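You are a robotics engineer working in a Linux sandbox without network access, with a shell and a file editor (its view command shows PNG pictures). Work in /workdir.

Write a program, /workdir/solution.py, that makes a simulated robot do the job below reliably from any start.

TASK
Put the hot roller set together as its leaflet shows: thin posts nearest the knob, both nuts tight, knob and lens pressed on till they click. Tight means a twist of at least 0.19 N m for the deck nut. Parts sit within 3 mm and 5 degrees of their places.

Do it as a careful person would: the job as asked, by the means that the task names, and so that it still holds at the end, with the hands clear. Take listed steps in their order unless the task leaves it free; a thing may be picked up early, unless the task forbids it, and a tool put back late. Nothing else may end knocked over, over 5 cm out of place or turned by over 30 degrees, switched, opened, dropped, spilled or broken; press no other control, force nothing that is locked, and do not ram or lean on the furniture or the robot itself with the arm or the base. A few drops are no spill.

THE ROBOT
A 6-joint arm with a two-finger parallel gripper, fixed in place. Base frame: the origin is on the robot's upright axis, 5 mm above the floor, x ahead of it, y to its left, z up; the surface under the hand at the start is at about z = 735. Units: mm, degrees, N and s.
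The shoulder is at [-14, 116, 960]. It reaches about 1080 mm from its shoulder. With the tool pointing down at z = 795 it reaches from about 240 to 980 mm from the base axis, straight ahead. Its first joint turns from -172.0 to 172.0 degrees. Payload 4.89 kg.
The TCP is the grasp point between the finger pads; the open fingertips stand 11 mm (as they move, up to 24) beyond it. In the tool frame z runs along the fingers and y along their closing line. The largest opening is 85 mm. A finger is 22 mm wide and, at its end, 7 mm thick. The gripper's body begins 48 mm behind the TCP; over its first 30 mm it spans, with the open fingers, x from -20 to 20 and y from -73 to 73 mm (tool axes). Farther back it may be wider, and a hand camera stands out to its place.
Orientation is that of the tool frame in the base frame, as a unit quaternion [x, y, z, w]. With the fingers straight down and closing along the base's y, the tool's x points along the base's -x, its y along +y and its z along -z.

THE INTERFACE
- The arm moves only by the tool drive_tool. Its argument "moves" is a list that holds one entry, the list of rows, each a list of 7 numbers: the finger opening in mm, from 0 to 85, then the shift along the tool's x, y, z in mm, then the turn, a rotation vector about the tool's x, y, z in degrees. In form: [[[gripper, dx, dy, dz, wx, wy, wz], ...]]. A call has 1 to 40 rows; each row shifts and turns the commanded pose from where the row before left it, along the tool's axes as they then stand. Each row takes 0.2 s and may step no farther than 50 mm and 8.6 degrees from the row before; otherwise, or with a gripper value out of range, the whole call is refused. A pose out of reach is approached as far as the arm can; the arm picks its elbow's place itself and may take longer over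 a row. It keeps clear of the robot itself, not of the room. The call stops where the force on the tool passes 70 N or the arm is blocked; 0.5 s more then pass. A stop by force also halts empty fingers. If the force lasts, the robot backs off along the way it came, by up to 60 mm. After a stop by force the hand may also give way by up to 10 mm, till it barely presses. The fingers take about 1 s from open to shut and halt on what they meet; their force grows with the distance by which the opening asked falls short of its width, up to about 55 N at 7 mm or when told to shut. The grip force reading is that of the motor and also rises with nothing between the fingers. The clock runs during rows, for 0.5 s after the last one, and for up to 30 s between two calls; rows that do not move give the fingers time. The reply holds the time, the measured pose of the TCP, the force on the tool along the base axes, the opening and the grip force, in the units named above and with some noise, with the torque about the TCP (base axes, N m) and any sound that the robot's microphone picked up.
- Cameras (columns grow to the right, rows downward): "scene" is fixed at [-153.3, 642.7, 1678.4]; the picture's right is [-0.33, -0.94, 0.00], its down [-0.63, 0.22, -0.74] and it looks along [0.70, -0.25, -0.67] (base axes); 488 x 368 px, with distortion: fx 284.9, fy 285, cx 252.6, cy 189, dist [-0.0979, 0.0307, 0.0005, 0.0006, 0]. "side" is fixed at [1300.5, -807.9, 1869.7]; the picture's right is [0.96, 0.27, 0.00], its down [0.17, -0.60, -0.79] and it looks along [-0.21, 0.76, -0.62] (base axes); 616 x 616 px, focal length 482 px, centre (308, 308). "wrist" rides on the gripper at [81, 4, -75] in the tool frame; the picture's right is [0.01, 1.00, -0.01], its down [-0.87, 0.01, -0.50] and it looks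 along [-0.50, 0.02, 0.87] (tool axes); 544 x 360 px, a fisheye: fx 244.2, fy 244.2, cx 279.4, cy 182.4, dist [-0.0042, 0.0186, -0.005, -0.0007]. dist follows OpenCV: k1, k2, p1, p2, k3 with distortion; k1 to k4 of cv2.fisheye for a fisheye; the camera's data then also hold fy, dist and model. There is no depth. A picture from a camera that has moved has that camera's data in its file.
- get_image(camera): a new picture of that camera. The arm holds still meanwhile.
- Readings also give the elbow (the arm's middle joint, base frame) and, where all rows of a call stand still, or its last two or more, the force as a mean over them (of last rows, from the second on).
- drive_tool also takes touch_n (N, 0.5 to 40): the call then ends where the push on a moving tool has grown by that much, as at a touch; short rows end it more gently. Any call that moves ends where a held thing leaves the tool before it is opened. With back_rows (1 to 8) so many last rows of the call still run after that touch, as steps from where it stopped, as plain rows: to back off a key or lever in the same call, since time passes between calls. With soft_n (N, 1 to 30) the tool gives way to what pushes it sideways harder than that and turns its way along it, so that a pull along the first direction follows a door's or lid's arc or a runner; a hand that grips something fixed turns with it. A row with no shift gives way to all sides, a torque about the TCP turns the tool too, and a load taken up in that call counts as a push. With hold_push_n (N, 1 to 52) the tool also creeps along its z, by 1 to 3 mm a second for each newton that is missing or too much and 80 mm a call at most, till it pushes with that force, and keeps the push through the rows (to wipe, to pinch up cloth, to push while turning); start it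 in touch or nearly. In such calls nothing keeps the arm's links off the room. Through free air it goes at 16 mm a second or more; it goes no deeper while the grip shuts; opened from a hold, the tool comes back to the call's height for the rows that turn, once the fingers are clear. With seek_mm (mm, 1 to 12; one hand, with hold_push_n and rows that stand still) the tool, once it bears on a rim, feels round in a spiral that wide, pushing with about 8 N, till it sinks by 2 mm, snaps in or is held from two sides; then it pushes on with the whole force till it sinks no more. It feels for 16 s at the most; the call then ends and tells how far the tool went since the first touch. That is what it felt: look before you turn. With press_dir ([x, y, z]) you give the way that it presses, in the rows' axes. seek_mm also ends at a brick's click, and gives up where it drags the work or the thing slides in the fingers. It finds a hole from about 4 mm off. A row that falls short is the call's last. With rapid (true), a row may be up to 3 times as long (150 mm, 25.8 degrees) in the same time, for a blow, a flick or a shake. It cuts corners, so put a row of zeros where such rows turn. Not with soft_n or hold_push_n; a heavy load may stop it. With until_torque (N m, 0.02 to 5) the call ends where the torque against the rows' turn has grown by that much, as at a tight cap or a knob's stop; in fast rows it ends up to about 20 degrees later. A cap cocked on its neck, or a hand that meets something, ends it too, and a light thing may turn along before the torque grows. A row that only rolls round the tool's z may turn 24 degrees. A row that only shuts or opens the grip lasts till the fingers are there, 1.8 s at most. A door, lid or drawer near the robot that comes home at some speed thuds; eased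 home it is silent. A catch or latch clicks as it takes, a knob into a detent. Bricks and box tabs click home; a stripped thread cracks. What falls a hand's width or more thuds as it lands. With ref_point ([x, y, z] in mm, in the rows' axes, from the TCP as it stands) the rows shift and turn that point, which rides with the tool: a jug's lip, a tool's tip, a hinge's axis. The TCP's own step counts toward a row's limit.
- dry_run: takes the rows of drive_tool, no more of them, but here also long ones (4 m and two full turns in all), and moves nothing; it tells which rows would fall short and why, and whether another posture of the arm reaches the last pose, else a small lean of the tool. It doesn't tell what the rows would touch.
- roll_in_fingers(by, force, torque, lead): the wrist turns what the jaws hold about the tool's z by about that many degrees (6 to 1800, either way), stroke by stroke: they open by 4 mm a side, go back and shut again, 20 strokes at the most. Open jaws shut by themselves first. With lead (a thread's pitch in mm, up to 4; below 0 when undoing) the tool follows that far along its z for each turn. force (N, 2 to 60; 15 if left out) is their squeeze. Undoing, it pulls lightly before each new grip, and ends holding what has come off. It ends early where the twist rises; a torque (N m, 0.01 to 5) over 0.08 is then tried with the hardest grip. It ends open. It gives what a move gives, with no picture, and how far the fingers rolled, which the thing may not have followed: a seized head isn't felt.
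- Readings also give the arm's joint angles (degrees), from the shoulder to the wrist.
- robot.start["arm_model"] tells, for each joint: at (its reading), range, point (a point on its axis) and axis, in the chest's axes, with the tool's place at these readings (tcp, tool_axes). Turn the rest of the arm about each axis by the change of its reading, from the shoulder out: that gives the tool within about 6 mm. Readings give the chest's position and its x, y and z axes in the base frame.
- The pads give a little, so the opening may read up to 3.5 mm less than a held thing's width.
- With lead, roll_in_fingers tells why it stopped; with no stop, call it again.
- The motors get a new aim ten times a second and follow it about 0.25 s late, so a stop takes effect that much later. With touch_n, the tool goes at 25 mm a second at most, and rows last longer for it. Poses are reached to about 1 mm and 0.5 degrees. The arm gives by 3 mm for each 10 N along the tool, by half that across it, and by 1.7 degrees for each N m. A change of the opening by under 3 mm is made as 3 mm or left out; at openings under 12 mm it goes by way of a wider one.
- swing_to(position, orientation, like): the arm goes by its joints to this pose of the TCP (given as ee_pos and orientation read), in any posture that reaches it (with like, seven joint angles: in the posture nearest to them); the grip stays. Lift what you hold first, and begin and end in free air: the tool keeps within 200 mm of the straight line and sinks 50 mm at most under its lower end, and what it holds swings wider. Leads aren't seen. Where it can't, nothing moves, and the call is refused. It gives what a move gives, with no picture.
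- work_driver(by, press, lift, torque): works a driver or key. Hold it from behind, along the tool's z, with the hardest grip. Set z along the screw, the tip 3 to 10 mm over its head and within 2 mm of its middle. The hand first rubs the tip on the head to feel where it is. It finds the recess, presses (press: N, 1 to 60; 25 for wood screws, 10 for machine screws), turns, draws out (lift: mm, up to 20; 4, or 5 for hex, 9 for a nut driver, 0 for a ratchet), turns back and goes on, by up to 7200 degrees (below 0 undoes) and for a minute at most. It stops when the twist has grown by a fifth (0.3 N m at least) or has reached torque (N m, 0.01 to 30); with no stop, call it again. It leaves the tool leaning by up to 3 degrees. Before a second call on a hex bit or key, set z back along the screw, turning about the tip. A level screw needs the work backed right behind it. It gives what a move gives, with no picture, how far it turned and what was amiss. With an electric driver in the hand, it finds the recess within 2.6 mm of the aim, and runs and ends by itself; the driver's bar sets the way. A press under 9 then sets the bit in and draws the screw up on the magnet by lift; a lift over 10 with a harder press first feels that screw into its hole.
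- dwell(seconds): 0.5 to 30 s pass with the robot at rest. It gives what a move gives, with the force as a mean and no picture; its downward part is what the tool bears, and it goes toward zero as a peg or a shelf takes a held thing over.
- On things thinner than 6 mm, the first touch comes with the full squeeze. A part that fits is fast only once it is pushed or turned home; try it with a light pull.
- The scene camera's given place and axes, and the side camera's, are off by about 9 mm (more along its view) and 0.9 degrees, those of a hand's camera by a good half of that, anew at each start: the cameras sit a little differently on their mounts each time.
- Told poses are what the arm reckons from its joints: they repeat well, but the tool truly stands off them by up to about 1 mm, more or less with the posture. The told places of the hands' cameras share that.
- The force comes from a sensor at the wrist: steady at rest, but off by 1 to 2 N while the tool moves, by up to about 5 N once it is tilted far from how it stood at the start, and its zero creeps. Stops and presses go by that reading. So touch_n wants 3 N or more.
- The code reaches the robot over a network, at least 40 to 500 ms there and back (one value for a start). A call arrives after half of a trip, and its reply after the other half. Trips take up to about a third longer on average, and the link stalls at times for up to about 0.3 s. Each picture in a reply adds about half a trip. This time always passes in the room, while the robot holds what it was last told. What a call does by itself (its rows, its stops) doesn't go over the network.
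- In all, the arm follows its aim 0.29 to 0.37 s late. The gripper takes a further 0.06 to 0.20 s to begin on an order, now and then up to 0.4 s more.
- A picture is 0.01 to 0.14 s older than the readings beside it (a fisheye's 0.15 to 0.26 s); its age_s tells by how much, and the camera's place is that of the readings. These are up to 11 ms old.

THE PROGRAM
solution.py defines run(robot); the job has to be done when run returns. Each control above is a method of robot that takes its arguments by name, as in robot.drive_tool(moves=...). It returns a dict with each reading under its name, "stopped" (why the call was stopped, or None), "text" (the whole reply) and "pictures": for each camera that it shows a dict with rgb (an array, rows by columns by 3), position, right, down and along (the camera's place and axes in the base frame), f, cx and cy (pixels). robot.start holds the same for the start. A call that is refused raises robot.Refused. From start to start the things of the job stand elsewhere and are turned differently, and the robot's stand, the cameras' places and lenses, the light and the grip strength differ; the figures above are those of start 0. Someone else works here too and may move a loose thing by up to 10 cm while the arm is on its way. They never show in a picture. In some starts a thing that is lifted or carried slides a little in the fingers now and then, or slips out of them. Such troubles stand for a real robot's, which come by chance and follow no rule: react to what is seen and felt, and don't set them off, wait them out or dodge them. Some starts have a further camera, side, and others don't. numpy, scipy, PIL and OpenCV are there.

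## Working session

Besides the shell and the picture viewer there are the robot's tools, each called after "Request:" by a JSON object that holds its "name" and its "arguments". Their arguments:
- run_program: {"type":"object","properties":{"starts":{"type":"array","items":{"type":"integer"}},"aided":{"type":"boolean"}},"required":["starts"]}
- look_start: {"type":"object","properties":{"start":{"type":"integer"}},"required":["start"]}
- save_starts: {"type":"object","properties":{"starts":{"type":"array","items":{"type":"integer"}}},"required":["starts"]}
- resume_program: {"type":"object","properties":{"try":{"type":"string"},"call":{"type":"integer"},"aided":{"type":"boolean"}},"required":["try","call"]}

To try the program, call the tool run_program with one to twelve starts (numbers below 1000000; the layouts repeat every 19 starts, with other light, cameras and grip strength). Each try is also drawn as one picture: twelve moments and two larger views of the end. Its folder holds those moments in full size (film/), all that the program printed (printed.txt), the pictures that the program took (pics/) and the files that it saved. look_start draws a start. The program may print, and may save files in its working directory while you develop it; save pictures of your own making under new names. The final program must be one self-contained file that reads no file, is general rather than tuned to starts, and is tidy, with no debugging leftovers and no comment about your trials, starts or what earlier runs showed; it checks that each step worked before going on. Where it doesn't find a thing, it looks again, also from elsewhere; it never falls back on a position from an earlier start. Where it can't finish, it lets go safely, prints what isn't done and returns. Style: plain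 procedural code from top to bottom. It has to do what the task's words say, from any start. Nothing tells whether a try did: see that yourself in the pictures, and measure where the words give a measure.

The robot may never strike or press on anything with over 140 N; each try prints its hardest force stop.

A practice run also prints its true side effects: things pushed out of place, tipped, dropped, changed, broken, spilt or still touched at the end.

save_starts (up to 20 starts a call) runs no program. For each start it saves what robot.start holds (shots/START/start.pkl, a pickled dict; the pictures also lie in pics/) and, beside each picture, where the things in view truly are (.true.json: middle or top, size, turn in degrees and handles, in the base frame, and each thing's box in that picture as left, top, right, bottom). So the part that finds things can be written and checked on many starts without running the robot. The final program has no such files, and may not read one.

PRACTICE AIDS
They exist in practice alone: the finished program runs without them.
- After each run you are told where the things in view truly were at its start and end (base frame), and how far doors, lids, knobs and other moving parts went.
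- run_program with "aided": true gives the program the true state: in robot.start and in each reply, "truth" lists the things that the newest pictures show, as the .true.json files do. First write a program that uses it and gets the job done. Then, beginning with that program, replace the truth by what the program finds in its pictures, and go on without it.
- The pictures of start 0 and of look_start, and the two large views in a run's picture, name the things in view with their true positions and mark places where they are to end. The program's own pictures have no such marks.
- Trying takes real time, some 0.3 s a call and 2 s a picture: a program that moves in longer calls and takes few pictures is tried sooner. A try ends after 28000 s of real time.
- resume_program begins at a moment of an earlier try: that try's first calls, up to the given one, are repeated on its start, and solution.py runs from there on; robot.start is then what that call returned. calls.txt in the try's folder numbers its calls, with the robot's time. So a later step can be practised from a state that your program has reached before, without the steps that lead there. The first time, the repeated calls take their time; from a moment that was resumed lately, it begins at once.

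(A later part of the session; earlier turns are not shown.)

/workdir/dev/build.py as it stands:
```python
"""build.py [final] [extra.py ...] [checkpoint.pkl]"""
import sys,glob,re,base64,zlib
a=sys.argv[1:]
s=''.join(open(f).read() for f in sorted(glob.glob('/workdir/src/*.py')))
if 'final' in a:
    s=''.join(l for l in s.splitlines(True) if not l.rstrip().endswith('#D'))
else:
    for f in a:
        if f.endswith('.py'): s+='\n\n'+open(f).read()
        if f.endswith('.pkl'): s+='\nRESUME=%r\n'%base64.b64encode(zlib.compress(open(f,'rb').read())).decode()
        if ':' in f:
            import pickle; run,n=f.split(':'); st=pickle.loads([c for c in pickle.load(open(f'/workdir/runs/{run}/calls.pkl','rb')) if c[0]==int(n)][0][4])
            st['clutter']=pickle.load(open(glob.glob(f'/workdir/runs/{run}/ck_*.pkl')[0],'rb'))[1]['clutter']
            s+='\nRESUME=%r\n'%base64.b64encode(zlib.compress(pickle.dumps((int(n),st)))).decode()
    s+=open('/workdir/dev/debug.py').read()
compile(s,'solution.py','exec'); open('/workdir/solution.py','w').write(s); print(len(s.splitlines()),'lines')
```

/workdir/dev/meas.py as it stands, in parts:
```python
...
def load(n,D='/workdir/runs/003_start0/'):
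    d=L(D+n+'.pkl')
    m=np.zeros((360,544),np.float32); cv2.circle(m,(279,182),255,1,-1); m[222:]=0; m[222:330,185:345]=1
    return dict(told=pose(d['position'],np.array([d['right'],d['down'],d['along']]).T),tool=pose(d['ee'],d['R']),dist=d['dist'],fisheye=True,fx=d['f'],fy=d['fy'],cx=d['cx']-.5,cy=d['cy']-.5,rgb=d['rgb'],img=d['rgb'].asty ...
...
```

```bash
cd /workdir && cat src/30_arm.py src/35_motion.py src/40_survey.py; cat dev/debug.py; cat dev/stats.py dev/nuts.py
```

```text
# ------------------------------------------------------------ arm and hand

def read_arm_model(model):
    """Link lengths and joint limits from the robot's own description."""
    point, axis = np.array(model["point"]), np.array(model["axis"])
    across = axis[1]
    level = lambda v: np.linalg.norm(v - (v @ across) * across)
    wrist = point[6] + ((point[5] - point[6]) @ axis[6]) * axis[6]
    S["links"] = (level(point[3] - point[1]), level(point[4] - point[3]), (wrist - point[0]) @ across,
                  level(wrist - point[4]), np.linalg.norm(model["tcp"] - wrist))
    S["shoulder"] = point[0] + S["robot"].start["chest position"]
    S["limits"] = np.delete(np.array(model["range"]), 2, 0) + [3, -3]
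    S["limits"][2, 0] = 12
    S["limits"][4] = 25, 155


def solve_arm(T):
    """Joint angles for tool poses, and the places of the elbow and the wrist's joints."""
    upper, fore, side, link, reach = S["links"]
    x, z = T[..., :3, 0], T[..., :3, 2]
    wrist = T[..., :3, 3] - reach * z - S["shoulder"]
    radius = np.maximum(np.hypot(wrist[..., 0], wrist[..., 1]), side + 1)
    swing = np.arctan2(wrist[..., 1], wrist[..., 0]) - np.arcsin(side / radius)
    out = np.stack([np.cos(swing), np.sin(swing), 0 * swing], -1)
    left = np.cross(UP, out)
    ahead = unit(np.cross(z, left))
    dot = lambda a, b: (a * b).sum(-1)
    far, high = dot(wrist - link * ahead, out), (wrist - link * ahead)[..., 2]
    elbow = np.arccos(np.clip((far ** 2 + high ** 2 - upper ** 2 - fore ** 2) / (2 * upper * fore), -1, 1))
    lift = np.arctan2(far, high) - np.arctan2(fore * np.sin(elbow), upper + fore * np.cos(elbow))
    pitch = lift + elbow + np.arctan2(ahead[..., 2], dot(ahead, out))
    roll = np.arctan2(dot(x, np.cross(ahead, z)), -dot(x, ahead))
    angles = np.degrees(np.stack([swing, lift, elbow, pitch, np.arccos(dot(z, left)), roll], -1))
    knee = upper * (np.sin(lift)[..., None] * out + np.cos(lift)[..., None] * UP)
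    places = np.stack([knee, wrist - link * ahead - side * left, wrist - link * ahead, wrist], -2)
    return angles, places + S["shoulder"]


def reachable(T):
    angles, places = solve_arm(T)
    inside = ((angles >= S["limits"][:, 0]) & (angles <= S["limits"][:, 1])).all(-1)
    return inside & (np.linalg.norm((places[..., 1, :] - S["shoulder"])[..., :2], axis=-1) > 150)


def tip_depth(opening):
    """How far the fingertips stand beyond the TCP; they swing forward as they shut."""
    return np.sqrt(57.5 ** 2 - (opening / 2 - 5.7) ** 2) - 33.0


def fingertips(opening):
    """The outer corners of the fingertips in the tool frame."""
    return np.array([(x, side * (opening / 2 + 7), tip_depth(opening)) for x in (-11, 11) for side in (-1, 1)])


def hand_balls(opening):
    """Balls (x, y, z, radius) in the tool frame that fill the gripper and its camera."""
    half, tip = opening / 2, tip_depth(opening)
    finger = [(x, half + 3.7, tip - h, 3.9) for x in (-7.3, 0, 7.3) for h in (3.9, 9, 15, 22, 29, 35)]
    finger += [(x, half + y, tip - h, 5.0) for x in (-3, 3)
               for y, h in ((8.5, 13), (10, 19), (13, 25), (17, 31), (21, 37))]
    finger += [(x, half + 8, tip - 45, 7.5) for x in (-12, 0, 12)]
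    for t in np.linspace(0, 1, 4):
        finger += [(x, (half + 24) * (1 - t) + 59 * t, (tip - 50) * (1 - t) - 75 * t, 9.0) for x in (-6, 6)]
    finger += [(x, 0.5 * half + 14, -56, 10.0) for x in (-10, 10)] + [(0, 38, -85, 18.0)]
    body = [(0, 0, z, 43.0) for z in (-108, -135, -160, -185, -210)]
    body += [(-47, y, z, 19.0) for y in (-20, 0, 20) for z in (-92, -108)]
    eye = S["mount"][:3, 3]
    body += [(eye[0] + 7, eye[1] + y, eye[2] - 14, 20.0) for y in (-12, 12)] + [(55, 0, -108, 14.0)]
    finger = np.array(finger)
    return np.vstack([finger, finger * [1, -1, 1, 1], body])


def finger_blocks(opening):
    """Corners of blocks in the tool frame that hide the view of the hand camera."""
    half, tip = opening / 2, tip_depth(opening)
    spans = ((11.5, -0.3, 7.5, 0.5, 38), (8.5, 0, 14.5, 8, 45), (20.5, 0, 15, 37, 70), (15, 0, 34, 42, 70),
             (15, 20, 62 - half / 2, 55, 85))
    return [np.array([(x, side * (half + y), tip - h) for x in (-wide, wide) for y in (y0, y1) for h in (h0, h1)])
            for wide, y0, y1, h0, h1 in spans for side in (-1, 1)]


# ------------------------------------------------------------------ moving

def note(reply):
    """Keeps the readings of a reply."""
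    S["tool"] = pose(reply["ee_pos"], Rotation.from_quat(reply["orientation"]).as_matrix())
    S["opening"] = reply["opening"]
    S["force"] = np.array(reply.get("mean force", reply["contact_force"]))
    S["clicked"] |= any(sound in str(reply.get("heard")) for sound in ("snap", "click"))
    return reply


def drive(path, **options):
    """Drives the tool through poses, one row each, and gives the last reply."""
    rows = [[round(float(v), 4) for v in (S["grip"], *untwist(inv(A) @ B))] for A, B in zip([S["tool"], *path], path)]
    for first in range(0, len(rows), 40):
        reply = note(S["robot"].drive_tool(moves=[rows[first:first + 40]], **options))
        if reply["stopped"]:
            break
    part = S["held"]
    if part is not None and ("left the tool" in str(reply["stopped"]) or S["opening"] < 0.8):
        note(S["robot"].drive_tool(moves=[[[0.0] * 7] * 5]))
        if S["opening"] < 0.8:
            S["held"] = None
            forget(part)
        raise RuntimeError(f"the {part['kind']} slipped")
    return reply


def set_grip(opening):
    S["grip"] = float(np.clip(opening, 0, 85))
    return drive([S["tool"]] * 3)


def look():
    """A picture from the hand camera."""
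    return picture(S["robot"].get_image(camera="wrist")["pictures"]["wrist"], True)


def line(A, B, pace=1.0):
    """Rows from A to B that begin and end gently; the hand turns the way round that the wrist allows."""
    change = B[:3, :3] @ A[:3, :3].T
    short = np.degrees(np.arctan2(change[1, 0] - change[0, 1], change[0, 0] + change[1, 1]))
    paths = []
    for spin in (short, short - np.copysign(360, short)):
        rest = Rotation.from_matrix(A[:3, :3].T @ turn(UP, -spin) @ B[:3, :3]).as_rotvec()
        length = max(np.linalg.norm(B[:3, 3] - A[:3, 3]) / 48, (abs(spin) + np.degrees(np.linalg.norm(rest))) / 8.4)
        steps = np.array([0.25])
        while steps.sum() * pace < length:
            count = np.arange(len(steps) + 1)
            steps = np.minimum(0.25 + 0.4 * np.minimum(count, count[::-1]), 1)
        paths.append([pose(A[:3, 3] + t * (B[:3, 3] - A[:3, 3]),
                           turn(UP, t * spin) @ A[:3, :3] @ Rotation.from_rotvec(t * rest).as_matrix())
                      for t in np.cumsum(steps) / steps.sum()])
        roll = solve_arm(np.array([A] + paths[-1]))[0][:, 5]
        if np.abs(np.diff(roll)).max() < 180:
            return paths[-1]
    return paths[0]


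def part_balls(kind, in_hand):
    """Small balls in the tool frame along the edges of a held part."""
    points = apply(sized(in_hand), hull(kind))
    return np.c_[points, np.ones(len(points))]


def room_at(points, skip=(), clutter=True):
    """How far points are from the things on the table; exact up to about 90 mm."""
    room = leaflet_distance(points) - 6
    for part in [dict(kind="case", pose=S["case"])] + S["parts"]:
        if not any(part is other for other in skip):
            size = np.hypot(*SOLIDS[part["kind"]][0][3:5]) + 130
            near = np.linalg.norm(points - middle(part["kind"], part["pose"]), axis=-1) < size
            room[near] = np.minimum(room[near], solid_distance(part["kind"], part["pose"], points[near]))
    low = (points[..., 2] < S["table"] + 340) & clutter
    room[low] = np.minimum(room[low], S["clutter"].query(points[low], distance_upper_bound=130)[0] - 6)
    return room


def clearance(tools, balls, skip=()):
    """For each tool pose, how far balls in the tool frame and the wrist stay from all things."""
    points = np.einsum("kij,nj->kni", tools[:, :3, :3], balls[:, :3]) + tools[:, None, :3, 3]
    room = np.minimum(room_at(points, skip), points[..., 2] - S["table"] + np.where(balls[:, 3] < 6, 4, -4))
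    joints = solve_arm(tools)[1][:, 1:]
    wrist = np.minimum(leaflet_distance(joints), joints[..., 2] - S["table"] - 55).min(1) - 75
    return np.minimum((room - balls[:, 3]).min(1), wrist)


def moving_balls():
    """The hand with what it holds, and the parts to leave out of a clearance."""
    balls = hand_balls(S["opening"])
    if S["held"] is None:
        return balls, ()
    return np.vstack([balls, part_balls(S["held"]["kind"], S["in_hand"])]), (S["held"],)


def aloft(T, balls):
    """A tool pose raised until the balls pass over everything but the leaflet."""
    lowest = (apply(T, balls[:, :3])[:, 2] - balls[:, 3]).min()
    return shifted(T, UP * max(0.0, S["table"] + TRAVEL_HEIGHT * S["scale"] - lowest))


def route(goal):
    """A clear path to a pose, or None: straight if that will do, else higher up or nearer to the robot."""
    start = S["tool"]
    if "clutter" not in S:
        return line(start, goal)
    balls, skip = moving_balls()
    wanted = min(20.0, clearance(np.array([start, goal]), balls, skip).min() - 2)

    def way_out(T, distance, rise):
        """Up, then aside if it is cramped there, then towards the robot."""
        shifts = [(0, 0, 0)] + [45 * heading(angle) for angle in range(0, 360, 30)]
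        near = np.array([shifted(aloft(T, balls), shift) for shift in shifts])
        aside = near[(np.minimum(clearance(near, balls, skip), 15) + 1000 * reachable(near)).argmax()]
        out = (aside[:3, 3] - S["shoulder"]) * (1, 1, 0)
        return [T, near[0], aside, shifted(aside, UP * rise - unit(out) * min(distance, np.linalg.norm(out) - 430))]

    best = (min(wanted, 2.0), None)
    for detour in (None, (0, 0), (80, 0), (60, 80), (160, 0), (160, 100), (280, 40), (120, 220), (400, 150)):
        stops = way_out(start, *detour) + way_out(goal, *detour)[::-1] if detour else [start, goal]
        path = [T for A, B in zip(stops, stops[1:]) if not np.allclose(A, B) for T in line(A, B)] or [goal]
        fine = np.array([T for A, B in zip([start] + path, path) for T in ((2 * A + B) / 3, (A + 2 * B) / 3, B)])
        room = clearance(fine, balls, skip).min()
        if reachable(np.array(path[1:] + [goal])).all() and room > best[0]:
            best = (room, path)
            if room >= wanted:
                break
    return best[1]


def go(goal):
    """Moves through free air to a pose."""
    path = route(goal)
    if path is None:
        raise RuntimeError("no clear way for the arm")
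    if drive(path + [goal])["stopped"]:
        raise RuntimeError("the arm was stopped on its way")


def move(goal, pace=1.0, **options):
    """Moves straight to a nearby pose."""
    return drive(line(S["tool"], goal, pace) + [goal], **options)


def feel(goal, force):
    """Moves straight to a nearby pose, the last bit very slowly; a touch ends the move."""
    near = shifted(goal, 4 * unit(S["tool"][:3, 3] - goal[:3, 3]))
    return drive(line(S["tool"], near) + line(near, goal, 0.025) + [goal], touch_n=force)


def hover(tool):
    """A tool pose drawn back along the fingers, far enough to look at what was between them."""
    return tool @ pose((0, 0, -max(aloft(tool, hand_balls(30))[2, 3] - tool[2, 3], 60)))


# --------------------------------------------------------------- surveying

def sweep(ahead, stations):
    """Pictures from high above the table, from (radius, angle) stations round the robot's axis."""
    side = 1 if wrap(bearing(S["tool"][:3, 3] - S["shoulder"]) - ahead) > 0 else -1
    height = S["table"] + 335
    if "clutter" not in S:
        go(shifted(S["tool"], UP * max(0.0, height - S["tool"][2, 3])))
    pics = []
    for radius, angle in stations:
        spot = S["shoulder"] + radius * heading(ahead + side * angle)
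        go(pose((*spot[:2], height), hand_axes(ahead + side * angle)))
        pics.append(look())
    return pics


def view_pose(point, yaw, lean, distance):
    """The tool pose from which the hand camera sees a point at that distance, clear of the fingers."""
    axes = hand_axes(yaw, lean)
    return pose(point - axes @ (S["mount"][:3, 3] + distance * unit((-0.3, 0, 0.95))), axes)


def case_bearing(start):
    """In which direction the fixed cameras see the purple case."""
    pics = [picture(data, False) for name, data in start["pictures"].items() if name != "wrist"]
    grid = floor_grid(S["shoulder"], 950, 8) + 25 * UP
    total = 0.0
    for pic in pics:
        r, g, b = np.moveaxis(cv2.GaussianBlur(pic["rgb"].astype(np.float32), (0, 0), 0.8), -1, 0)
        total = total + sample(ramp((np.minimum(r, b) - g) / (r + g + b + 30), 0.04, 0.08), project(pic, grid))
    score = cv2.blur(total, (27, 27)) * (grid[..., 0] > 0)
    spot = grid.reshape(-1, 3)[score.argmax()] if score.max() > 0.15 else S["tool"][:3, 3]
    return bearing(spot - S["shoulder"])


def survey():
    """Finds the case, the leaflet, the table and the loose parts, and calibrates the hand camera."""
    ahead = case_bearing(S["robot"].start)
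    pics = []
    for offset in (0, 50, -50):
        pics += sweep(np.clip(ahead + offset, -100, 100), FIRST_STATIONS)
        learn_colours(pics)
        rough = rough_case(pics)
        if rough is not None:
            break
    else:
        raise RuntimeError("the case was not found")
    calibrate(rough, best_views(pics, rough, 4))
    ahead, close = bearing(rough[:3, 3] - S["shoulder"]), []
    centre = apply(sized(S["case"]), (0, -22, 25)) - 20 * heading(ahead)
    S["leaflet"], S["clutter"] = find_leaflet(pics), cKDTree([(0, 0, 0)])
    for yaw, lean in ((0, 28), (70, -15), (140, 10), (-20, -22), (-95, 15)):
        views = np.array([view_pose(centre, ahead + yaw, lean * share, 215) for share in (1, 0.6, 0.2)])
        views = views[reachable(views) & (clearance(views, hand_balls(85)) > 25)]
        if len(views):
            go(aloft(views[0], hand_balls(85)))
            close.append(look())
    agreement = calibrate(rough, close + best_views(pics, rough, 3))
    log("calibrated", len(close), agreement, S["scale"], S["table"], untwist(S["mount_error"]), off("case", S["case"]))  #D
    if agreement < 0.45:
        raise RuntimeError("the case could not be measured")
    S["calibrated"] = True
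    S["parts"] = []
    map_room(pics + close)


def map_room(pics):
    """Finds the leaflet, the table and the parts; whatever else stands on the table is clutter."""
    S["leaflet"] = find_leaflet(pics)
    if S["leaflet"] is None:
        raise RuntimeError("the leaflet was not found")
    tops = map_table(pics)
    take_stock(COUNTS, pics, S["case"][:3, 3], 680)
    feet = tops * (1, 1, 0) + UP * (S["table"] + 5)
    other = (leaflet_distance(feet) > 25) & (table_margin(feet) > 25) & (tops[:, 2] > S["table"] + 10)
    for part in [dict(kind="case", pose=S["case"])] + S["parts"]:
        other &= solid_distance(part["kind"], part["pose"], feet) > 25
    columns = [(x, y, z) for x, y, top in tops[other] for z in np.arange(top, S["table"], -12)]
    S["clutter"] = cKDTree(np.array(columns + [(0, 0, 0)]))
    S["doubtful_ground"] = cKDTree(np.vstack([doubtful_ground(pics), (0, 0)]))


def doubtful_ground(pics):
    """Places on the table, away from the job's things, where something thin or clear may stand unseen."""
    grid = floor_grid(S["case"][:3, 3], 1000, 10)
    covered = (colour_at(pics, "green", grid) < 0.5) & (table_margin(grid) > 0) & (leaflet_distance(grid) > 25)
    for part in [dict(kind="case", pose=S["case"])] + S["parts"]:
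        covered &= solid_distance(part["kind"], part["pose"], grid) > 160
    return grid[cv2.morphologyEx(covered.astype(np.uint8), cv2.MORPH_OPEN, np.ones((5, 5))) > 0][:, :2]


# ---- development only
import pickle, time, base64, types, traceback, zlib
np.set_printoptions(suppress=True, precision=2, linewidth=220)
DBG = dict(n=0, truth={}, clock=0.0, out=open("log.txt", "w"), calls=[])
NAMES = {'roller case': 'case', 'roller deck': 'deck', 'roller lid': 'lid', 'deck nut': 'nut'}

def log(*a):
    print(f"[{DBG['n']} {DBG['clock']:.0f}s]", *[round(float(x), 3) if isinstance(x, (float, np.floating)) else x for x in a], file=DBG["out"], flush=True)

def keep_truth(r):
    if r.get("truth") is not None and r.get("pictures"):
        t = r["truth"]; t = t["things"] if isinstance(t, dict) else t
        DBG["truth"] = [dict(x, kind=NAMES.get(x['name'], x['name'].replace('hot ', '').replace('post ', ''))) for x in t]

def off(kind, T):
    top = max(s[6] for s in SOLIDS[kind]); c = apply(sized(T), (0, -22 if kind == "case" else 0, top / 2))
    ts = [t for t in DBG["truth"] if t["kind"] == kind and "centre" in t]
    if not ts: return ""
    t = min(ts, key=lambda t: np.linalg.norm(c - t["centre"]))
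    return f"ERR{c - t['centre']}" + ("" if is_round(kind) else " %.1f" % wrap(yaw_of(T) - t["yaw"], {'deck': 360, 'case': 360, 'lid': 90}.get(kind, 180))) + f" truetilt {t['tilt']}"

class Spy:
    def __init__(self, robot): self.r = robot; self.start = robot.start; self.Refused = robot.Refused; keep_truth(robot.start)
    def __getattr__(self, name):
        def call(**kw):
            DBG["n"] += 1
            r = getattr(self.r, name)(**kw); keep_truth(r); DBG["clock"] = r.get("clock", DBG["clock"])
            DBG["calls"].append((DBG["n"], name, kw, {k: v for k, v in r.items() if k != "pictures"}, state() if name == "get_image" else None))
            opts = {k: v for k, v in kw.items() if k not in ("moves", "camera")}
            extra = [l for l in r["text"].split("\n") if l.split(":")[0] not in ("clock", "ee_pos", "orientation", "contact_force", "moment", "opening", "grip_force", "joint angles", "elbow", "chest position", "chest axes", "mean force", "joints allow a turn about the tool's z of")]
            if name != "get_image" and (opts or r["stopped"] or "sound" in r["text"] or "heard" in r["text"]):
                log("   >", name, opts, "F", r.get("mean force", r.get("contact_force")), "M", r.get("moment"), "open", r.get("opening"), " | ".join(extra)[:420])
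            return r
        return call

def state():
    return pickle.dumps({k: v for k, v in S.items() if k not in ("robot", "clutter", "pics")})

def checkpoint(tag):
    pickle.dump((DBG["n"], {k: v for k, v in S.items() if k not in ("robot", "pics")}), open(f"ck_{tag}.pkl", "wb")); log("CHECKPOINT", tag)

real_run = run
def run(robot):
    spy = Spy(robot); t0 = time.process_time()
    try:
        if "RESUME" in globals():
            DBG["n"], st = pickle.loads(zlib.decompress(base64.b64decode(RESUME))); S.update(st, robot=spy); resumed()
        else:
            real_run(spy)
    except Exception:
        log(traceback.format_exc()); print(traceback.format_exc()[-600:])
    log("cpu", time.process_time() - t0)
    pickle.dump(DBG["calls"], open("calls.pkl", "wb"))
import sys,re,glob
for d in sorted(glob.glob(f'/workdir/runs/{sys.argv[1]}_start*'),key=lambda d:int(d.split('start')[1])):
    out=[];kind=''
    for l in open(d+'/log.txt'):
        w=l.split('] ',1)[-1].split()
        if not w: continue
        if w[0]=='plan':
            k=w[1][:3] if w[2] not in('roller','heater') else w[1][0]+w[2][0].upper()
            out.append('|'+k)
        elif w[0] in('touch','pushed','sought'): out.append(('' if w[0]=='touch' else w[0][0])+'%.1f'%float(w[1]))
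        elif w[0]=='TIGHT': out.append('T%.2f'%float(w[1]))
        elif w[0]=='way': out.append('aside')
        elif w[0]=='FORCED': out.append('DROP')
        elif w[0]=='find_case': out.append('FC')
        elif w[0]=='TROUBLE': out.append('!'+'_'.join(w[-2:])+'@'+l.split()[0][1:])
        elif 'snap' in l: out.append('snap')
    print(d.split('/')[-1],' '.join(out)[:int(sys.argv[2]) if len(sys.argv)>2 else 900])
import sys,pickle,glob,numpy as np
from scipy.spatial.transform import Rotation as R
yaw=lambda M: np.degrees(np.arctan2(M[1,0],M[0,0]))
for d in sorted(sum([glob.glob(f'/workdir/runs/{r}_start*') for r in sys.argv[1:]],[])):
    calls=pickle.load(open(d+'/calls.pkl','rb'))
    L=open(d+'/log.txt').read().splitlines()
    num=lambda l:int(l.split()[0][1:])
    arcs=[num(l) for l in L if '] arc' in l]; ts=[num(l) for l in L if '] TIGHT' in l]
    for a,t in zip(arcs,ts):
        c0=pickle.loads([c for c in calls if c[4] and c[0]<=a][-1][4])['case']
        nx=[num(l) for l in L if '] plan' in l and num(l)>t]
        later=[c for c in calls if c[4] and c[0]>(nx[0] if nx else t+3)]
        c1=pickle.loads(later[0][4])['case'] if later else c0
        seq=[]
        for n,name,kw,r,_ in calls:
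            if a<n<=t and name=='drive_tool':
                rows=np.array(kw['moves'][0])
                if 'until_torque' in kw and r['stopped']: seq.append('S%.0f'%rows[-1,6])
                if rows[-1,0]==0: seq.append('%d'%round(100*r['moment'][2]))
        print(d[-7:],'turn %.1f'%((yaw(c1)-yaw(c0)+180)%360-180),' '.join(seq))
```

```bash
cd /workdir && cat dev/reach.py && cat src/45_search.py
```

```text
exec(open('/workdir/dev/env.py').read())
restore('015_start38',74); log=lambda *a:0
S['clutter']=cKDTree([(0,0,0)]); S['leaflet']=(flat_pose(3000,0,0),1.0)
for kind in ('deck','lid'):
    q=[q for q in S['parts'] if q['kind']==kind][0]; keep=S['parts']; S['parts']=[q]
    for r in (1000,1030,1060,1090,1120):
        row=[]
        for yaw in range(0,180,20):
            q['pose']=flat_pose(r,0,S['table'],yaw); row.append(len(ways_to_pick(q)))
        print(kind,r,row)
    S['parts']=keep


# ------------------------------------------- finding what has moved or fallen

def parts_near(place, but=None):
    """The parts that may hide something at a place, as (kind, pose)."""
    return [(part["kind"], part["pose"]) for part in S["parts"] if part is not but and gap(part["pose"], place) < 250]


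def screens_for(part, place):
    return parts_near(place, part) + [("case", S["case"])]


def in_sight(kind, T, pics, screens):
    """Whether the pictures show enough of a place to tell if the part is there."""
    near = [pic for pic in pics if np.linalg.norm(camera_pose(pic)[:3, 3] - T[:3, 3]) < 520]
    seen, whole = (sum(len(outline(kind, T, pic, hiding)[0]) for pic in near) for hiding in (screens, ()))
    return seen > max(0.4 * whole, 15)


def relocate(part, pics):
    """Measures a loose part anew; tells whether it is still about where and how it was."""
    kind, T = part["kind"], part["pose"]
    screens = screens_for(part, T)
    if not in_sight(kind, T, pics, screens):
        return True
    upright = tilt_of(T) < 30
    freedom = on_table(kind) if upright else (3, 3, 0, 0, 0, 4)
    starts = [T, T @ end_for_end(kind)] if upright and kind in SMALL else [T]
    results = [assess(kind, snap(kind, start, pics, 4, 1, screens=screens), pics, freedom, screens,
                      about=pose(middle(kind, T))) for start in starts]
    T, sure = results[0]
    log("relocate", kind, round(sure, 2), round(results[-1][1], 2), untwist(inv(part["pose"]) @ T), off(kind, T)) if len(pics) == 1 or sure < 0.5 else None  #D
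    if sure < max(0.3 if kind == "lid" else 0.42, results[-1][1] - 0.1):
        return False
    part["pose"] = T
    return True


def place_case(T):
    """Takes a new pose for the case and moves the parts that are in it along."""
    for part in S["parts"]:
        if part["seat"] is not None:
            part["pose"] = T @ inv(S["case"]) @ part["pose"]
    S["case"] = T


def measure_case(pics):
    """Measures the case anew. If it seems to have moved, the hand goes to look at it from all sides."""
    before, screens = S["case"], parts_near(S["case"])
    if sum(len(outline("case", before, pic, screens)[0]) for pic in pics) < 60:
        return
    T, agreement = fit("case", before, pics, (1, 1, 0, 0, 0, 0.5), screens=screens)
    log("case", round(agreement, 2), untwist(inv(S["case"]) @ T), off("case", T)) if agreement < 0.75 or gap(T, S["case"]) > 1 else None  #D
    if agreement > 0.7 and np.abs(apply(T - before, hull("case"))).max() < 2:
        place_case(T)
    else:
        find_case()


def find_case():
    """Looks for the case round its former place."""
    pics = look_round(S["case"][:3, 3], 340)
    screens = [(S["held"]["kind"], S["held"]["pose"])] if S["held"] else []
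    best = (0.4, None)
    for rough, _ in propose("case outline", pics, S["case"][:3, 3], 330, 2):
        rough = flat_pose(*rough[:3, 3], yaw_of(S["case"]) + wrap(yaw_of(rough) - yaw_of(S["case"]), 90))
        rough = rough @ flat_pose(0, 22 * S["scale"], 0)
        inside = [(part["kind"], rough @ inv(S["case"]) @ part["pose"]) for part in S["parts"] if part["seat"]]
        rough = snap("case", rough, pics, 16, 2, np.arange(-6, 6.1, 1), inside + screens)
        T, agreement = fit("case", rough, pics, on_table("case"), screens=inside + screens)
        log("find_case", agreement, off("case", T))  #D
        best = max(best, (agreement, T), key=lambda result: result[0])
    if best[1] is None:
        raise RuntimeError("the case was not found again")
    place_case(best[1])


def best_view(point, eye):
    """The handiest tool pose that puts the hand camera at a place and shows it a point, or None."""
    balls, skip = moving_balls()
    views = []
    for yaw in range(0, 360, 15):
        for lean in (-15, 0, 12, 25, 38, 50):
            axes = hand_axes(yaw, lean)
            x, y, z = (point - eye) @ axes
            down, aside = np.degrees(np.arctan2([-x, abs(y)], z))
            if -1 < down < 33 and aside < 35:
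                view = pose(eye - axes @ S["mount"][:3, 3], axes)
                effort = np.linalg.norm(solve_arm(view)[0][3:] - solve_arm(S["tool"])[0][3:])
                views.append((abs(down - 17) + aside / 2 + effort / 3, view))
    views = np.array([view for _, view in sorted(views, key=lambda entry: entry[0])]).reshape(-1, 4, 4)
    views = views[reachable(views) & (clearance(views, np.vstack([balls, hand_balls(85)]), skip) > 25)]
    for view in views:
        points = apply(view, balls[:, :3])
        beside = S["doubtful_ground"].query(points[:, :2])[0]
        if reachable(aloft(view, balls)) and (np.maximum(beside, points[:, 2] - S["table"] - 250) > balls[:, 3]).all():
            return view
    return None


def look_round(point, distance, count=4):
    """Pictures of a place from different sides."""
    if S["held"] is None:
        S["grip"] = 85.0
    back, pics = bearing(S["shoulder"] - point), []
    for side, slant in ((90, 33), (0, 30), (-90, 33), (180, 30), (50, 48), (-50, 48), (0, 5), (25, 60), (-25, 60)):
        ray = turn(UP, back + side) @ turn((0, 1, 0), slant) @ UP
        for farther in (0, 45, 110):
            view = best_view(point, point + ray * (distance + farther)) if len(pics) < count else None
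            if view is not None:
                go(view)
                pics.append(look())
                break
    return pics or [look()]


def unexplained(kind, pic):
    """The part of a picture that shows the table, less the known things that look like this kind."""
    centre, size, yaw = S["outline"]
    foot, stretch = S["leaflet"]
    run, rise, _ = 294 * stretch * heading(LEAFLET_SLOPE)
    shapes = [apply(flat_pose(*centre, S["table"], yaw), corners(box(0, 0, size[0] / 2, size[1] / 2, 0, 0))),
              apply(foot, [(x * stretch, y, z) for x in np.linspace(-212, 212, 9)
                           for y, z in ((-4, 0), (run, rise), (2 * run, 0))])]
    for part in S["parts"]:
        pale = COLOURS[kind] in ("plain", "light", "grey") and (kind, part["kind"]) != ("nut", "deck")
        if pale or part["kind"] == kind:
            shapes += [apply(sized(part["pose"]), corners(solid)) for solid in SOLIDS[part["kind"]]]
    mask = np.zeros(pic["free"].shape, np.uint8)
    for points in shapes:
        pixels = np.round(project(pic, points)).astype(np.int32)
        cv2.fillConvexPoly(mask, cv2.convexHull(pixels), int(points is shapes[0]))
    return cv2.erode(mask, np.ones((5, 5), np.uint8)) * pic["free"]


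def likeness(kind, pics, centre, reach, step):
    """A grid in space, and how much its points have this kind's colour where nothing known stands."""
    heights = np.arange(0, 130, step) + (60 if kind == "lid" else 0)
    grid = floor_grid(centre, reach, step)[:, :, None] + UP * heights[:, None]
    sums = 0.0
    for pic in pics:
        mask = unexplained(kind, pic)
        sums = sums + sample(np.dstack([mask * colour_map(pic, COLOURS[kind]), mask]), project(pic, grid))
    fill = (sums[..., 0] / (sums[..., 1] + 0.6)) ** 2
    likely = grid[fill > 0.1]
    fill[fill > 0.1] *= (room_at(likely, clutter=False) > 0) & (table_margin(likely) > -15)
    return grid, fill


def core(kind):
    """Points just inside a part, where it shows its own colour."""
    solids = SOLIDS[kind][:1] if kind in ROLLERS else SOLIDS[kind][1:] if kind == "lid" else SOLIDS[kind]
    shells = [corners(solid) for solid in solids if solid[0] != "hole"]
    return np.vstack([shell + share * (shell.mean(0) - shell) for shell in shells for share in (0.1, 0.4)])


def clues(kind, pics, centre, reach):
    """Places where a missing part may lie, the likeliest first."""
    grid, fill = likeness(kind, pics, centre, reach, 5)
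    size = np.ptp(core(kind), axis=0).max()
    soft = gaussian_filter(fill, np.array([1, 1, 0]) * np.sqrt(size) / 5 + (0, 0, 0.7), mode="constant")
    score = soft.max(2)
    for spot in S["dead_ends"].get(kind, ()):
        score[np.linalg.norm(grid[:, :, 0, :2] - spot[:2], axis=-1) < 40] *= 0.65
    places = peaks(score, max(size, 50) / 5, 0.12, 3)
    log("clues", kind, [(grid[at][soft[at].argmax()].round(), round(float(soft[at].max()), 2)) for at in places])  #D
    return [grid[at][soft[at].argmax()] for at in places]


def guesses(kind, pics, spot):
    """Poses of any attitude near a place that fill the part with its colour, as (pose, fill), best first."""
    points = core(kind) * S["scale"]
    points = points[::len(points) // 150 * 2 + 1]
    centre, size = points.mean(0), np.ptp(points, axis=0).max()
    step = np.clip(size / 30, 1.5, 4)
    grid, fill = likeness(kind, pics, spot, size + 30, step)
    fill = 0.7 * fill + 0.3 * gaussian_filter(fill, 3, mode="constant")

    def score(places, turns):
        cells = (np.einsum("kij,nj->kni", turns.as_matrix(), points - centre) + places[:, None] - grid[0, 0, 0]) / step
        return map_coordinates(fill, [cells[..., 1], cells[..., 0], cells[..., 2]], order=1).mean(1)

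    random, count = np.random.default_rng(0), 300
    chance = fill.ravel().astype(float) ** 4 + 1e-12
    places = grid.reshape(-1, 3)[random.choice(fill.size, count, p=chance / chance.sum())]
    turns = Rotation.from_quat(random.normal(size=(count, 4)))
    best = score(places, turns)
    for spread in np.geomspace(1, 0.04, 250):
        new_places = places + random.normal(size=(count, 3)) * spread * size / 6
        new_turns = Rotation.from_rotvec(random.normal(size=(count, 3)) * spread / 2) * turns
        new = score(new_places, new_turns)
        better = (new > best)[:, None]
        places, best = np.where(better, new_places, places), np.maximum(new, best)
        turns = Rotation.from_quat(np.where(better, new_turns.as_quat(), turns.as_quat()))
    return [(pose(places[i], turns[i].as_matrix()) @ pose(-centre), best[i]) for i in np.argsort(-best)]


def identify(kind, pics, spot):
    """The pose, in any attitude, of a part near a place, and how sure that is."""
    found = guesses(kind, pics, spot)
    starts = []
    for T, _ in found:
        if len(starts) < 6 and all(np.abs(untwist(inv(T) @ other)[:5]).max() > 8 for other in starts):
            starts.append(T)
    centre, own = middle(kind, starts[0]), middle(kind, np.eye(4))
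    if kind in SMALL:
        for tilt, step in ((0, 360), (40, 60), (90, 30), (140, 60), (180, 360)):
            starts += [pose(centre, tipped(yaw, tilt)) @ pose(-own) for yaw in range(0, 360, step)]
    elif kind == "lid":
        knob = core(kind).mean(0) * S["scale"]
        starts = [pose(apply(starts[0], knob), turn(heading(side), tilt) @ turn(UP, yaw)) @ pose(-knob)
                  for side, tilt in ((0, 0), (0, 11), (90, 11), (180, 11), (270, 11)) for yaw in range(0, 90, 13)]
    elif kind == "deck":
        level = [T if tilt_of(T) < 90 else T @ pose((0, 0, 8), turn((1, 0, 0), 180)) for T in starts[:3]]
        starts = [T @ flat_pose(0, 0, 0, yaw) for T in level for yaw in (0, 180)]
    screens = screens_for(None, starts[0])
    freedom = (5, 5, 5, 15, 15, 0 if is_round(kind) else 15)
    spans = (4, 3, 3, 2, 1.5, 1) if kind in SMALL else (9, 7, 5, 4, 3, 2, 1.5, 1)
    fitted = lambda T: assess(kind, T, pics, freedom, screens, about=T @ pose(own), spans=spans)
    merit = lambda result: result[1] - min(np.abs(tilt_of(result[0]) - RESTING_TILTS).min() / 150, 0.1)
    results = sorted(map(fitted, starts), key=merit, reverse=True)
    if kind in SMALL:
        results += [fitted(T @ end_for_end(kind)) for T, _ in results[:3]]
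    else:
        level = straightened(results[0][0], middle(kind, results[0][0]))
        starts = [snap(kind, shifted(level, UP * height), pics, 6, 1, screens=screens) for height in range(-6, 7, 2)]
        results += [assess(kind, T, pics, freedom, screens, about=T @ pose(own)) for T in starts]
    T, sure = max(results, key=merit)
    log("identify", kind, "fill", found[0][1], "sure", sure, "tilt", tilt_of(T), "low", apply(sized(T), hull(kind))[:, 2].min() - S["table"], middle(kind, T), off(kind, T), sorted({(round(r[1], 2), int(tilt_of(r[0]) / 10 + 0.5) * 10) for r in results})[::-1][:5])  #D
    return unspun(T) if is_round(kind) else T, sure * min(1.0, 3 * found[0][1])


def track_down(kind, pics, centre, reach):
    """Looks closely at the places where a missing part may lie, till it is found."""
    for spot in clues(kind, pics, centre, reach):
        if missing(kind) and room_at(spot[None], clutter=False)[0] > 0:
            close = look_round(spot, 175 if is_round(kind) else 260)
            kinds = [other for other in HEATERS if missing(other)] if kind in HEATERS else [kind]
            which, T, sure = max(((other, *identify(other, close, spot)) for other in kinds), key=lambda f: f[2])
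            if sure > 0.4 and not any(part["kind"] == which and overlap(which, T, part) for part in S["parts"]):
                remember(which, T)
            else:
                S["dead_ends"].setdefault(kind, []).append(spot)


def review(pics, centre, reach):
    """Brings the case and the list of parts up to date with new pictures."""
    measure_case(best_views(pics, S["case"], 3))
    covered = any(part["kind"] == "deck" and part["seat"] for part in S["parts"]) or missing("deck")
    for part in S["parts"]:
        if part["seat"] is None or part["kind"] in HEATERS and not covered:
            if not relocate(part, best_views(pics, part["pose"], 3)):
                forget(part)
    take_stock([kind for kind in COUNTS if kind not in SMALL], pics, centre, reach)
    for kind in ("deck", "lid", *HEATERS, *ROLLERS, *SMALL):
        if missing(kind):
            track_down(kind, pics, centre, reach)


def search_near(point):
    """Looks at what has changed round the place of a mishap."""
    S["dead_ends"] = {}
    spot = np.r_[point[:2], S["table"]]
    review(look_round(spot, 340), spot, 350)


def search_table():
    """Looks over the whole table for missing parts."""
    S["grip"] = 85.0
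    centre = np.r_[S["outline"][0], S["table"]]
    review(sweep(bearing(centre - S["shoulder"]), MORE_STATIONS), centre, np.hypot(*S["outline"][1]) / 2)
```

```bash
cd /workdir && python3 dev/build.py && cp -r src dev/src_017 && python3 - <<'E'
import json,glob,numpy as np
for s in range(19):
    fs=glob.glob(f'/workdir/shots/{s}/pics/*scene*.true.json')
    if not fs: print(s,'none'); continue
    t=json.load(open(fs[0])); t=t['things'] if isinstance(t,dict) else t
    for x in t:
        if x['name'] in('roller deck','roller lid'):
            c=np.array(x['centre']); print(s,x['name'],round(np.hypot(*c[:2])),round((x['yaw']-np.degrees(np.arctan2(c[1],c[0])))%180),end='; ')
    print()
E
```

```text
2014 lines
0 roller deck 1076 124; 0 roller lid 833 86; 
1 roller deck 1006 119; 1 roller lid 870 18; 
2 roller deck 820 28; 2 roller lid 883 88; 
3 roller deck 913 24; 3 roller lid 905 67; 
4 roller deck 952 162; 4 roller lid 959 66; 
5 roller deck 1019 22; 5 roller lid 947 2; 
6 roller deck 946 29; 6 roller lid 930 87; 
7 roller deck 893 24; 7 roller lid 943 170; 
8 roller deck 895 3; 8 roller lid 918 71; 
9 roller deck 1053 121; 9 roller lid 969 104; 
10 roller deck 1042 120; 10 roller lid 1067 144; 
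11 roller deck 807 98; 11 roller lid 914 30; 
12 roller deck 836 118; 12 roller lid 861 58; 
13 roller deck 965 27; 13 roller lid 862 73; 
14 roller deck 920 33; 14 roller lid 913 7; 
15 roller deck 923 15; 15 roller lid 1072 51; 
16 roller deck 888 131; 16 roller lid 987 56; 
17 roller deck 852 113; 17 roller lid 1011 148; 
18 roller deck 975 8; 18 roller lid 991 52; 
```

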